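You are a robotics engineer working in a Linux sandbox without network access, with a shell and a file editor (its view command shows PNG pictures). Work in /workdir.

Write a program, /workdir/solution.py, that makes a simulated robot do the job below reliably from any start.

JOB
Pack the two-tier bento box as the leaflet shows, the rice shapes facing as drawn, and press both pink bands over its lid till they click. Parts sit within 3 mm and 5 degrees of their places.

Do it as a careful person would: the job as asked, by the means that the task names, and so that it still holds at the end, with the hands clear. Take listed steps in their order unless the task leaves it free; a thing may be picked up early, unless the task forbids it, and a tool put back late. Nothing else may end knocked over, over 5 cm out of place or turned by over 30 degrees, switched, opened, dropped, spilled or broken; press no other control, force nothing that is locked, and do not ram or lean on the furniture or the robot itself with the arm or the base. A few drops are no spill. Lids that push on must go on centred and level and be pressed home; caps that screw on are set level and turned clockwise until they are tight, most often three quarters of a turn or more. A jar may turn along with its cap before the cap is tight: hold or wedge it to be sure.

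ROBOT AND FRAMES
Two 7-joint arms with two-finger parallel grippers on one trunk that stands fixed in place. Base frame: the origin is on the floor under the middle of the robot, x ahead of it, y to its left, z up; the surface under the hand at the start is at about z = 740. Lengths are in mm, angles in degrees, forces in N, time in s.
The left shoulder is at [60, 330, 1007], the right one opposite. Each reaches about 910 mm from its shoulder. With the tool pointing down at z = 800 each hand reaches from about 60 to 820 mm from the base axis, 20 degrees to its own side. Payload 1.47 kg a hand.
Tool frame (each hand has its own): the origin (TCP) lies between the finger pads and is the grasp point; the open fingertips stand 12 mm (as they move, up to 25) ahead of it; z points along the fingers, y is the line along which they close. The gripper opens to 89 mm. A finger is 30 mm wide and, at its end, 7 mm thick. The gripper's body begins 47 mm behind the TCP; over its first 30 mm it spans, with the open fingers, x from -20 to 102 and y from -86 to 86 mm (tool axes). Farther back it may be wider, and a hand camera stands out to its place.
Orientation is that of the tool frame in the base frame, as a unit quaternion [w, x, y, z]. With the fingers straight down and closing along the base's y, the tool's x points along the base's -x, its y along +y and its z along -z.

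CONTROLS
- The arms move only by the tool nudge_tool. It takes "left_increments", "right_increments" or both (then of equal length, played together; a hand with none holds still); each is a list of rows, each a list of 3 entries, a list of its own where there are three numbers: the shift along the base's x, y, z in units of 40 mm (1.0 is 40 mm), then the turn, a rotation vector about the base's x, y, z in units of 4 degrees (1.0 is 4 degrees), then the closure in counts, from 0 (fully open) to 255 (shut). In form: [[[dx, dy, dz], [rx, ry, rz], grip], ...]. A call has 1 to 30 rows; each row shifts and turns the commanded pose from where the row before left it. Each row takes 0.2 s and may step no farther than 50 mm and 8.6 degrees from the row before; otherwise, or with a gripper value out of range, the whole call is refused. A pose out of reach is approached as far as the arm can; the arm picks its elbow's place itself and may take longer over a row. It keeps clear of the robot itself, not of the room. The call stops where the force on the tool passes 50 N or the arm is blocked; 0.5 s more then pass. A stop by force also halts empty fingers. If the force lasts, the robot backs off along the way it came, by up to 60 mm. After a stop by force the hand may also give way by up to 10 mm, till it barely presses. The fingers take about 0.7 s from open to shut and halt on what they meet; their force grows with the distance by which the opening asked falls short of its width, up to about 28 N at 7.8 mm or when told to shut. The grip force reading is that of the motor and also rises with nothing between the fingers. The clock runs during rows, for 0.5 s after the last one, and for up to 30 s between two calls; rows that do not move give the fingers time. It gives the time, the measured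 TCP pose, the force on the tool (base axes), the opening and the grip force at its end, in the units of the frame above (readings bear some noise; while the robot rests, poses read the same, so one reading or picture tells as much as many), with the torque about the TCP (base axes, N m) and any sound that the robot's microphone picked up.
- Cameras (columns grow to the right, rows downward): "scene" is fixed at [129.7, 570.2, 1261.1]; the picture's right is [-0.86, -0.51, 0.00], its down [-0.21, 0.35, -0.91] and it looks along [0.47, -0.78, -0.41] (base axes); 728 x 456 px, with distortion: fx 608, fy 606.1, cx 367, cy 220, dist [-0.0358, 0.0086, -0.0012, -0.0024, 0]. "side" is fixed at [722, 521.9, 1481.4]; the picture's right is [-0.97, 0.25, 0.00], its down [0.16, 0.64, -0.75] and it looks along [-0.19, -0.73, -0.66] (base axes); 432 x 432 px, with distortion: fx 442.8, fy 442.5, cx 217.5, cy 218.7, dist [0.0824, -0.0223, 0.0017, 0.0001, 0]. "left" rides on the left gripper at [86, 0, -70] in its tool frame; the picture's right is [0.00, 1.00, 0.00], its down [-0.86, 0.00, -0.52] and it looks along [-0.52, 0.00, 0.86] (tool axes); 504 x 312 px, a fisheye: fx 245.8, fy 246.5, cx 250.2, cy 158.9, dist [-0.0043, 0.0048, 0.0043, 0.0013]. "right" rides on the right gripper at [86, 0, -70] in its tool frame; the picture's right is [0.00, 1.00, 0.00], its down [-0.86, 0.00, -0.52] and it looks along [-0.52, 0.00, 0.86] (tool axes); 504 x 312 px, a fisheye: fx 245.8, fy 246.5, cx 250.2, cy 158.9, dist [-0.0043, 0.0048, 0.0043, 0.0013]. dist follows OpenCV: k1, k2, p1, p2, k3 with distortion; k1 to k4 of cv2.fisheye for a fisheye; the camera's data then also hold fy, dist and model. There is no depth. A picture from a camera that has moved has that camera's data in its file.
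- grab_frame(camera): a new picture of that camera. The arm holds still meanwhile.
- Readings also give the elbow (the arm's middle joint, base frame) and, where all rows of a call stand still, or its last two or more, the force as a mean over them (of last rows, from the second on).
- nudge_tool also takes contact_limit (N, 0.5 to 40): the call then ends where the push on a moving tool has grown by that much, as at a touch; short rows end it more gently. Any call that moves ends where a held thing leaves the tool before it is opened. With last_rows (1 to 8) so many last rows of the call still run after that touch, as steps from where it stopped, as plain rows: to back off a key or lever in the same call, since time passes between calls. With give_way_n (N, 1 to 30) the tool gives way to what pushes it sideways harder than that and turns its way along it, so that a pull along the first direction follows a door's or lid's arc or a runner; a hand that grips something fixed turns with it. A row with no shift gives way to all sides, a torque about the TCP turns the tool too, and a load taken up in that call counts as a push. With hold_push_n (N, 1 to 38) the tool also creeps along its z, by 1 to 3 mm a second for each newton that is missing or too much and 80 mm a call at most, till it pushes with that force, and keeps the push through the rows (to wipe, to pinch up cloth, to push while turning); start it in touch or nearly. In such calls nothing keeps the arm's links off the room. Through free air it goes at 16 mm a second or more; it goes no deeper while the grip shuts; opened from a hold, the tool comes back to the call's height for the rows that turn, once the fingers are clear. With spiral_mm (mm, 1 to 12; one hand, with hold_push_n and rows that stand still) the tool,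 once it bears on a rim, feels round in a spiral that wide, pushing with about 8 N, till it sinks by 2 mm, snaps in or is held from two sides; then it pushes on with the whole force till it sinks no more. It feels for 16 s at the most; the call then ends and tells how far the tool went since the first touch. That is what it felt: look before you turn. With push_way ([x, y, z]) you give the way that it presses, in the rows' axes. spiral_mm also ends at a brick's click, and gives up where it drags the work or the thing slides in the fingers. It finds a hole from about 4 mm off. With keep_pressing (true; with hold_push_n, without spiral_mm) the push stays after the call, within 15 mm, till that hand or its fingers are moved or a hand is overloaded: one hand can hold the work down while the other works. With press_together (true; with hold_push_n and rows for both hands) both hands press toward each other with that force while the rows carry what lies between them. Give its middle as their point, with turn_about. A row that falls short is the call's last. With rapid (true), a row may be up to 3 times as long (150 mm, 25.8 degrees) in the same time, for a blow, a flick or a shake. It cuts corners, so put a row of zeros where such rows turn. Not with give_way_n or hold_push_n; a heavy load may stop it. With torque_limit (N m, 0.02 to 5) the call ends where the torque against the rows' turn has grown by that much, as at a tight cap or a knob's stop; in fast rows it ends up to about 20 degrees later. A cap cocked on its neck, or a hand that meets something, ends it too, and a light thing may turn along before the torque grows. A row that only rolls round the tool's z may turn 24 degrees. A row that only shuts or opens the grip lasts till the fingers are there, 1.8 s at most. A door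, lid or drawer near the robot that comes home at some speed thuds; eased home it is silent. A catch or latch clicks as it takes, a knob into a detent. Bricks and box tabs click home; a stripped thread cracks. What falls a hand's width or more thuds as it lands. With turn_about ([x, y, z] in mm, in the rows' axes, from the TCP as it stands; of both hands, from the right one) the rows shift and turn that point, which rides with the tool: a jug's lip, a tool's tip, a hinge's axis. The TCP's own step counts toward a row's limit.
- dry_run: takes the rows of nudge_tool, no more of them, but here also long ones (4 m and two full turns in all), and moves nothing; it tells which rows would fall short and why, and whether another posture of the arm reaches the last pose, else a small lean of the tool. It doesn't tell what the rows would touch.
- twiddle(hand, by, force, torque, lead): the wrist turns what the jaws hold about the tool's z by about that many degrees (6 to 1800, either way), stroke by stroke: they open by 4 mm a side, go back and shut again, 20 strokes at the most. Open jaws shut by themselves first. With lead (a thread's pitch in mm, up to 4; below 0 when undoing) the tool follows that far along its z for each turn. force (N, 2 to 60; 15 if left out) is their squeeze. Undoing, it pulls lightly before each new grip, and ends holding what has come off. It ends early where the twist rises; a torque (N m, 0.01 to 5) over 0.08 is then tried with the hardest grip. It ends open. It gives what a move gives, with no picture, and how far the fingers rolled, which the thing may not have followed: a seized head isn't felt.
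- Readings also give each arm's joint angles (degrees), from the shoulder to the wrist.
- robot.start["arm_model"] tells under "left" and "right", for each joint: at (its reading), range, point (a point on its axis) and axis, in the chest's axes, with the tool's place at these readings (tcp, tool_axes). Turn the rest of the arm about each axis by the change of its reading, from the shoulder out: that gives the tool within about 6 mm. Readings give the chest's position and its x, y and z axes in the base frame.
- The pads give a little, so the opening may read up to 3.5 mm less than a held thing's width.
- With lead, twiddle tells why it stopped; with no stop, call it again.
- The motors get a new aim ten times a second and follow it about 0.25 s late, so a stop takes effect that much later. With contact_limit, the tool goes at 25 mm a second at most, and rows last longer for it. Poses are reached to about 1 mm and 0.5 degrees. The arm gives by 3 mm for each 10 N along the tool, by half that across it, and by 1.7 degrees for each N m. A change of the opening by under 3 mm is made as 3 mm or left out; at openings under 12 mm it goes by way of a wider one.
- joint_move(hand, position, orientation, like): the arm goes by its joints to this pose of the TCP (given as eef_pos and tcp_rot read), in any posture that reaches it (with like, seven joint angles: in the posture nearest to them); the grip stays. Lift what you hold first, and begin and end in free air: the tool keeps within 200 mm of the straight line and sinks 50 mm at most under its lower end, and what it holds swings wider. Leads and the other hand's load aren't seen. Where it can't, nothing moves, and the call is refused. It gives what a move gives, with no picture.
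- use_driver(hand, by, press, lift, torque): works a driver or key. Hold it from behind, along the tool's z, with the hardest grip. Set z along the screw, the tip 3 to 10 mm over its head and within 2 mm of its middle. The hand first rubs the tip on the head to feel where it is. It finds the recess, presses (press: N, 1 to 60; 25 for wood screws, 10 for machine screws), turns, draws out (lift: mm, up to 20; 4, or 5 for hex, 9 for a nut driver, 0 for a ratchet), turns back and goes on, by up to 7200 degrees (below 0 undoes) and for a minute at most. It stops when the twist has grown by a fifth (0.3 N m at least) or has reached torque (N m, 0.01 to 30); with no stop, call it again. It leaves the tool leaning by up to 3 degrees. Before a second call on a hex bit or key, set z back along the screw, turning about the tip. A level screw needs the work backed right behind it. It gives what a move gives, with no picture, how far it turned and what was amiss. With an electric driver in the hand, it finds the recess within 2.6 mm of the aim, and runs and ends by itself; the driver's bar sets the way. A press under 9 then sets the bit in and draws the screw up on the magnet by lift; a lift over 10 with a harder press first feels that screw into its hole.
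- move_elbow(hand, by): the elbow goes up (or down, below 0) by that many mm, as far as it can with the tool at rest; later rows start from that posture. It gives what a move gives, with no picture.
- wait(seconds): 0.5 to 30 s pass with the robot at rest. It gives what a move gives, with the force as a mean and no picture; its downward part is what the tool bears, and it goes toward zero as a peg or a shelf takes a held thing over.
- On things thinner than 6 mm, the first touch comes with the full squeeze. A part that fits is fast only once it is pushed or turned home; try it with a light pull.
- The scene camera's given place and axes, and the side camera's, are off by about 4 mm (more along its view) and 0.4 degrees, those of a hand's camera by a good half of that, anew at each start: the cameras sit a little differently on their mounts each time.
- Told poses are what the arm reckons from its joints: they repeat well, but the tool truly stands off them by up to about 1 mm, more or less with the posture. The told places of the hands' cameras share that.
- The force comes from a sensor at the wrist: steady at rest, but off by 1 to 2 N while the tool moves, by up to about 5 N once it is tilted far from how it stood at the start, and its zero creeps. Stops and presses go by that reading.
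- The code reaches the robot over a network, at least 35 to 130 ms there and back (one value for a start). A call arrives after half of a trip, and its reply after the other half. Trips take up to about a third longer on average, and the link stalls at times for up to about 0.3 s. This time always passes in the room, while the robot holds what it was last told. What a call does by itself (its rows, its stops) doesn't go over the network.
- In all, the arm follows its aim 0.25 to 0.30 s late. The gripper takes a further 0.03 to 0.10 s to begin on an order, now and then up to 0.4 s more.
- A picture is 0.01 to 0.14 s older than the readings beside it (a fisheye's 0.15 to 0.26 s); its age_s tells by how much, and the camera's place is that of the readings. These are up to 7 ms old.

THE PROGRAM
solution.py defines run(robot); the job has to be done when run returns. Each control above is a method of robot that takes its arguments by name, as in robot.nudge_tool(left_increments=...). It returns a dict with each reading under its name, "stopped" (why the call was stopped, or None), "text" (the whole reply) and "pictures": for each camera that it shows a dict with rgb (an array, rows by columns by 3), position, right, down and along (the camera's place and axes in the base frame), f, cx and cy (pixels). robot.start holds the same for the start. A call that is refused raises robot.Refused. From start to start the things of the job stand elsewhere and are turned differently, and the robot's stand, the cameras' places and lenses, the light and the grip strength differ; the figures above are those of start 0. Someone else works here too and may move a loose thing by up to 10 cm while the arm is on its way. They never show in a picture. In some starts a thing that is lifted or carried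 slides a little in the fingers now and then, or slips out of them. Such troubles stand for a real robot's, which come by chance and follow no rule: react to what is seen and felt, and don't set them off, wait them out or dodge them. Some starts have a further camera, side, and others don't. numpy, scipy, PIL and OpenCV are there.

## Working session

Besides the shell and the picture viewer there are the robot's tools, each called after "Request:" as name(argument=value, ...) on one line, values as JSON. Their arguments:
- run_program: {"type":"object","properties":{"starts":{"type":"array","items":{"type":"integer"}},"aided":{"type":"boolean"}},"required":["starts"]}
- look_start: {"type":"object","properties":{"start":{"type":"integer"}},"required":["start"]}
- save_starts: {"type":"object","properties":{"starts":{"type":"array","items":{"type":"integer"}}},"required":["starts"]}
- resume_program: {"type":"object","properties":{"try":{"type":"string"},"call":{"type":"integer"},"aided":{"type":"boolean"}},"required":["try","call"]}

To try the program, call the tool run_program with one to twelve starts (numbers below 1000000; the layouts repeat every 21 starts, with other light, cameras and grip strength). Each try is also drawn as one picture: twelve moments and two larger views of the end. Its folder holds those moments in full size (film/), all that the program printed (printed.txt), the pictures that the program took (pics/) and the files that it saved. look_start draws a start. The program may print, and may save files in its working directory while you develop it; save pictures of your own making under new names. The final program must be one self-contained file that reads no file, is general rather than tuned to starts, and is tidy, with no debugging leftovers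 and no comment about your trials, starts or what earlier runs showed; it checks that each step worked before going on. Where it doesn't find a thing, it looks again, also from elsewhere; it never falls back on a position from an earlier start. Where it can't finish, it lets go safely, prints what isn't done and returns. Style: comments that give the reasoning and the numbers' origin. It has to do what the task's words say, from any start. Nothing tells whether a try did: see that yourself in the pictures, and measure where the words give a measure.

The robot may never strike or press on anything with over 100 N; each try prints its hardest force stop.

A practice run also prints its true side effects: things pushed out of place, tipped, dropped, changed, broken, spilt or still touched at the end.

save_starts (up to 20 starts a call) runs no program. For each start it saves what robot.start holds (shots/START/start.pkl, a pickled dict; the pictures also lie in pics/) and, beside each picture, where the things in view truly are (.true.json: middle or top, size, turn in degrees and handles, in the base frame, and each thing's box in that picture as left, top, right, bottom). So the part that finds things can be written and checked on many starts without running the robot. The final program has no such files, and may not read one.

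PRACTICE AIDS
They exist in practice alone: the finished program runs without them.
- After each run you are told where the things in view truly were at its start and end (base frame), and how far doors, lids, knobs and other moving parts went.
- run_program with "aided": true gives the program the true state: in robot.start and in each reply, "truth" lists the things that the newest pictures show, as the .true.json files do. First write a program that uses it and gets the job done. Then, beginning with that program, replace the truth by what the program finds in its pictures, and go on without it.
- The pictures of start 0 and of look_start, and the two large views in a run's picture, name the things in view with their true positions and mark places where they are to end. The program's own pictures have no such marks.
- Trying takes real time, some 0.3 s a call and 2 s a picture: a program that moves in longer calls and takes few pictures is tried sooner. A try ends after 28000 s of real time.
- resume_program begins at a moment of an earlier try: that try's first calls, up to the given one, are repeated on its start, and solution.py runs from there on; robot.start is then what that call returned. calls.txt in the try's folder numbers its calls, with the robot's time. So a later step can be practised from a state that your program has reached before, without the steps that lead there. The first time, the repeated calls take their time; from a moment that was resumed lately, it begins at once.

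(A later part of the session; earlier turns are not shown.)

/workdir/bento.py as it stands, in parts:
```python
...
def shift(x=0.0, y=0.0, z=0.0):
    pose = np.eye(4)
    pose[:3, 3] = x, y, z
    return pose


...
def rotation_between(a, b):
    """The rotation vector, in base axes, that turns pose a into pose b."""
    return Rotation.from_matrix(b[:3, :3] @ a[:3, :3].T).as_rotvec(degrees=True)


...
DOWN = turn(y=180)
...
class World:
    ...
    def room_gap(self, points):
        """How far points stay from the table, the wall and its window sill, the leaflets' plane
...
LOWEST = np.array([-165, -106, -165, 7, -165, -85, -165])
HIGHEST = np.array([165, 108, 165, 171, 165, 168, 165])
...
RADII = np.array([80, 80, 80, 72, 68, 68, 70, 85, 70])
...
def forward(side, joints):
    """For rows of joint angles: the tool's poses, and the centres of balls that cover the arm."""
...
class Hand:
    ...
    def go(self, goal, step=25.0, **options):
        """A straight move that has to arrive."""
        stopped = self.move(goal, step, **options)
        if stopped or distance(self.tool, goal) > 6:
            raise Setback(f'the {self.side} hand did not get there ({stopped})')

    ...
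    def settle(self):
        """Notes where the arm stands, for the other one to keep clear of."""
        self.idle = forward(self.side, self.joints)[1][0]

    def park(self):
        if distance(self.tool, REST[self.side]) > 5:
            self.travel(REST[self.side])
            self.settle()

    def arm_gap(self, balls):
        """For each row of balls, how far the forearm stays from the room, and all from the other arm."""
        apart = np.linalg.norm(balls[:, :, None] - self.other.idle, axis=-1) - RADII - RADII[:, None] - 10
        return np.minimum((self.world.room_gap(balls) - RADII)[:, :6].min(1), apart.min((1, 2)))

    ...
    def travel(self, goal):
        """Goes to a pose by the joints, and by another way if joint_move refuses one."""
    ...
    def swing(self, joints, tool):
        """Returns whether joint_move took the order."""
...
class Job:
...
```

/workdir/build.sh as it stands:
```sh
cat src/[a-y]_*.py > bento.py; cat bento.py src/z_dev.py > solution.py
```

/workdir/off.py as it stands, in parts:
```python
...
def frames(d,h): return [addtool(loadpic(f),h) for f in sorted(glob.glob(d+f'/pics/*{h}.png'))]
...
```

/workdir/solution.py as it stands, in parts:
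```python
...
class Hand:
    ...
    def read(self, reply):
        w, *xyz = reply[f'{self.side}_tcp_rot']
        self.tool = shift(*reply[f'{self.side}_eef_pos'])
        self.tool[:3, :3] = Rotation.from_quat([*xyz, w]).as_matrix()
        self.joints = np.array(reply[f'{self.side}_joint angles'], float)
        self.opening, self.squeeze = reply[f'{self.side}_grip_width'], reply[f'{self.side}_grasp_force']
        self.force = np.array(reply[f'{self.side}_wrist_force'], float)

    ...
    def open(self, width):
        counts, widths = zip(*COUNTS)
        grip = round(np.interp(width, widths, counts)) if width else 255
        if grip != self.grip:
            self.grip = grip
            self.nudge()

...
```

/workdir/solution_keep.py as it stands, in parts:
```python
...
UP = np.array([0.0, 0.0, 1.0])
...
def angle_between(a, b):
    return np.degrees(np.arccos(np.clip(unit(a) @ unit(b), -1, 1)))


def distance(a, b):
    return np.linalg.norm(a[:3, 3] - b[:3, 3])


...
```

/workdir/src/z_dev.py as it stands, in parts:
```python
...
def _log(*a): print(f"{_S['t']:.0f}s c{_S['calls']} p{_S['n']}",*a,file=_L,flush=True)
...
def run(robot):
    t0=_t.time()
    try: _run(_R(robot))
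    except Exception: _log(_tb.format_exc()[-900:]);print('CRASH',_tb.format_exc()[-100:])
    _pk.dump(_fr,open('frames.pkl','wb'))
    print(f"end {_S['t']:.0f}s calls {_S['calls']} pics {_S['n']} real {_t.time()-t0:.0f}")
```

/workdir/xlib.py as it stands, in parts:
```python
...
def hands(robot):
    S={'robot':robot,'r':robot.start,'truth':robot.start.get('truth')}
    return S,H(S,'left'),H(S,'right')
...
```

```bash
cd /workdir && ls runs | tail -5; ls -la runs/032* 2>/dev/null | head -20; python -c "import ast;ast.parse(open('solution.py').read());print('syntax ok')"; tail -22 solution.py; ls -la solution*.py; df -h /workdir /tmp | cat; du -sh runs
```

```text
031_start12
031_start16
031_start19
032_start0
032_start3
runs/032_start0:
total 112
drwxr-xr-x  4 agent agent  4096 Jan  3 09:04 .
drwxr-xr-x 65 agent agent  4096 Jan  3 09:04 ..
drwxr-xr-x  2 agent agent  4096 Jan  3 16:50 .link
drwxr-xr-x  2 agent agent  4096 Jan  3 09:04 pics
-rw-r--r--  1 agent agent     0 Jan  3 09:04 printed.txt
-rw-r--r--  1 agent agent 94816 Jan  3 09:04 solution.py

runs/032_start3:
total 120
drwxr-xr-x  4 agent agent  4096 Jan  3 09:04 .
drwxr-xr-x 65 agent agent  4096 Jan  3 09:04 ..
drwxr-xr-x  2 agent agent 12288 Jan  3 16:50 .link
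drwxr-xr-x  2 agent agent  4096 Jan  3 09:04 pics
-rw-r--r--  1 agent agent     0 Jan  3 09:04 printed.txt
-rw-r--r--  1 agent agent 94816 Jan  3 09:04 solution.py
syntax ok
    if doubtful:
        print(f'Packed, but perhaps not within 3 mm and 5 degrees: {", ".join(doubtful)}.')

def run(robot):
    import pickle
    j=Job(robot);h=j.hands[1];l=j.hands[0]
    h.go(shift(y=max(-300 - h.tool[1, 3], 0)) @ h.aim);h.settle()
    l.park()
    rng=np.random.default_rng(int(abs(robot.start['pictures']['scene']['position'][0])*10))
    h.travel(shift(450,-200,1050)@DOWN)
    out=[]
    while len(out)<220:
        q=h.joints+rng.uniform(-1,1,7)*(25,25,25,25,60,40,120)
        if (q<LOWEST).any() or (q>HIGHEST).any() or not -70<q[5]<70 or abs(q[0]+q[2])>60 or abs(q[2])>70: continue
        T,B=forward('right',np.linspace(h.joints,q,6))
        p=T[:,:3,3]
        if p[:,2].min()<930 or p[:,2].max()>1300 or p[:,0].min()<330 or p[:,0].max()>720 or p[:,1].min()<-330 or p[:,1].max()>80: continue
        if h.arm_gap(B).min()<25 or (j.world.room_gap(B)-RADII).min()<25: continue
        a=h.joints.copy();h.refused=np.zeros((0,7))
        ok=h.swing(q,T[-1])
        out.append((a,q,ok,h.joints.copy()))
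    pickle.dump(out,open('jm.pkl','wb'));print(sum(o[2] for o in out),len(out))
-rw-r--r-- 1 agent agent 94816 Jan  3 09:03 solution.py
-rw-r--r-- 1 agent agent 98619 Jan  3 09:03 solution_keep.py
Filesystem      Size  Used Avail Use% Mounted on
/dev/vda        252G  2.6G   79G   4% /
/dev/vda        252G  2.6G   79G   4% /
769M	runs
```

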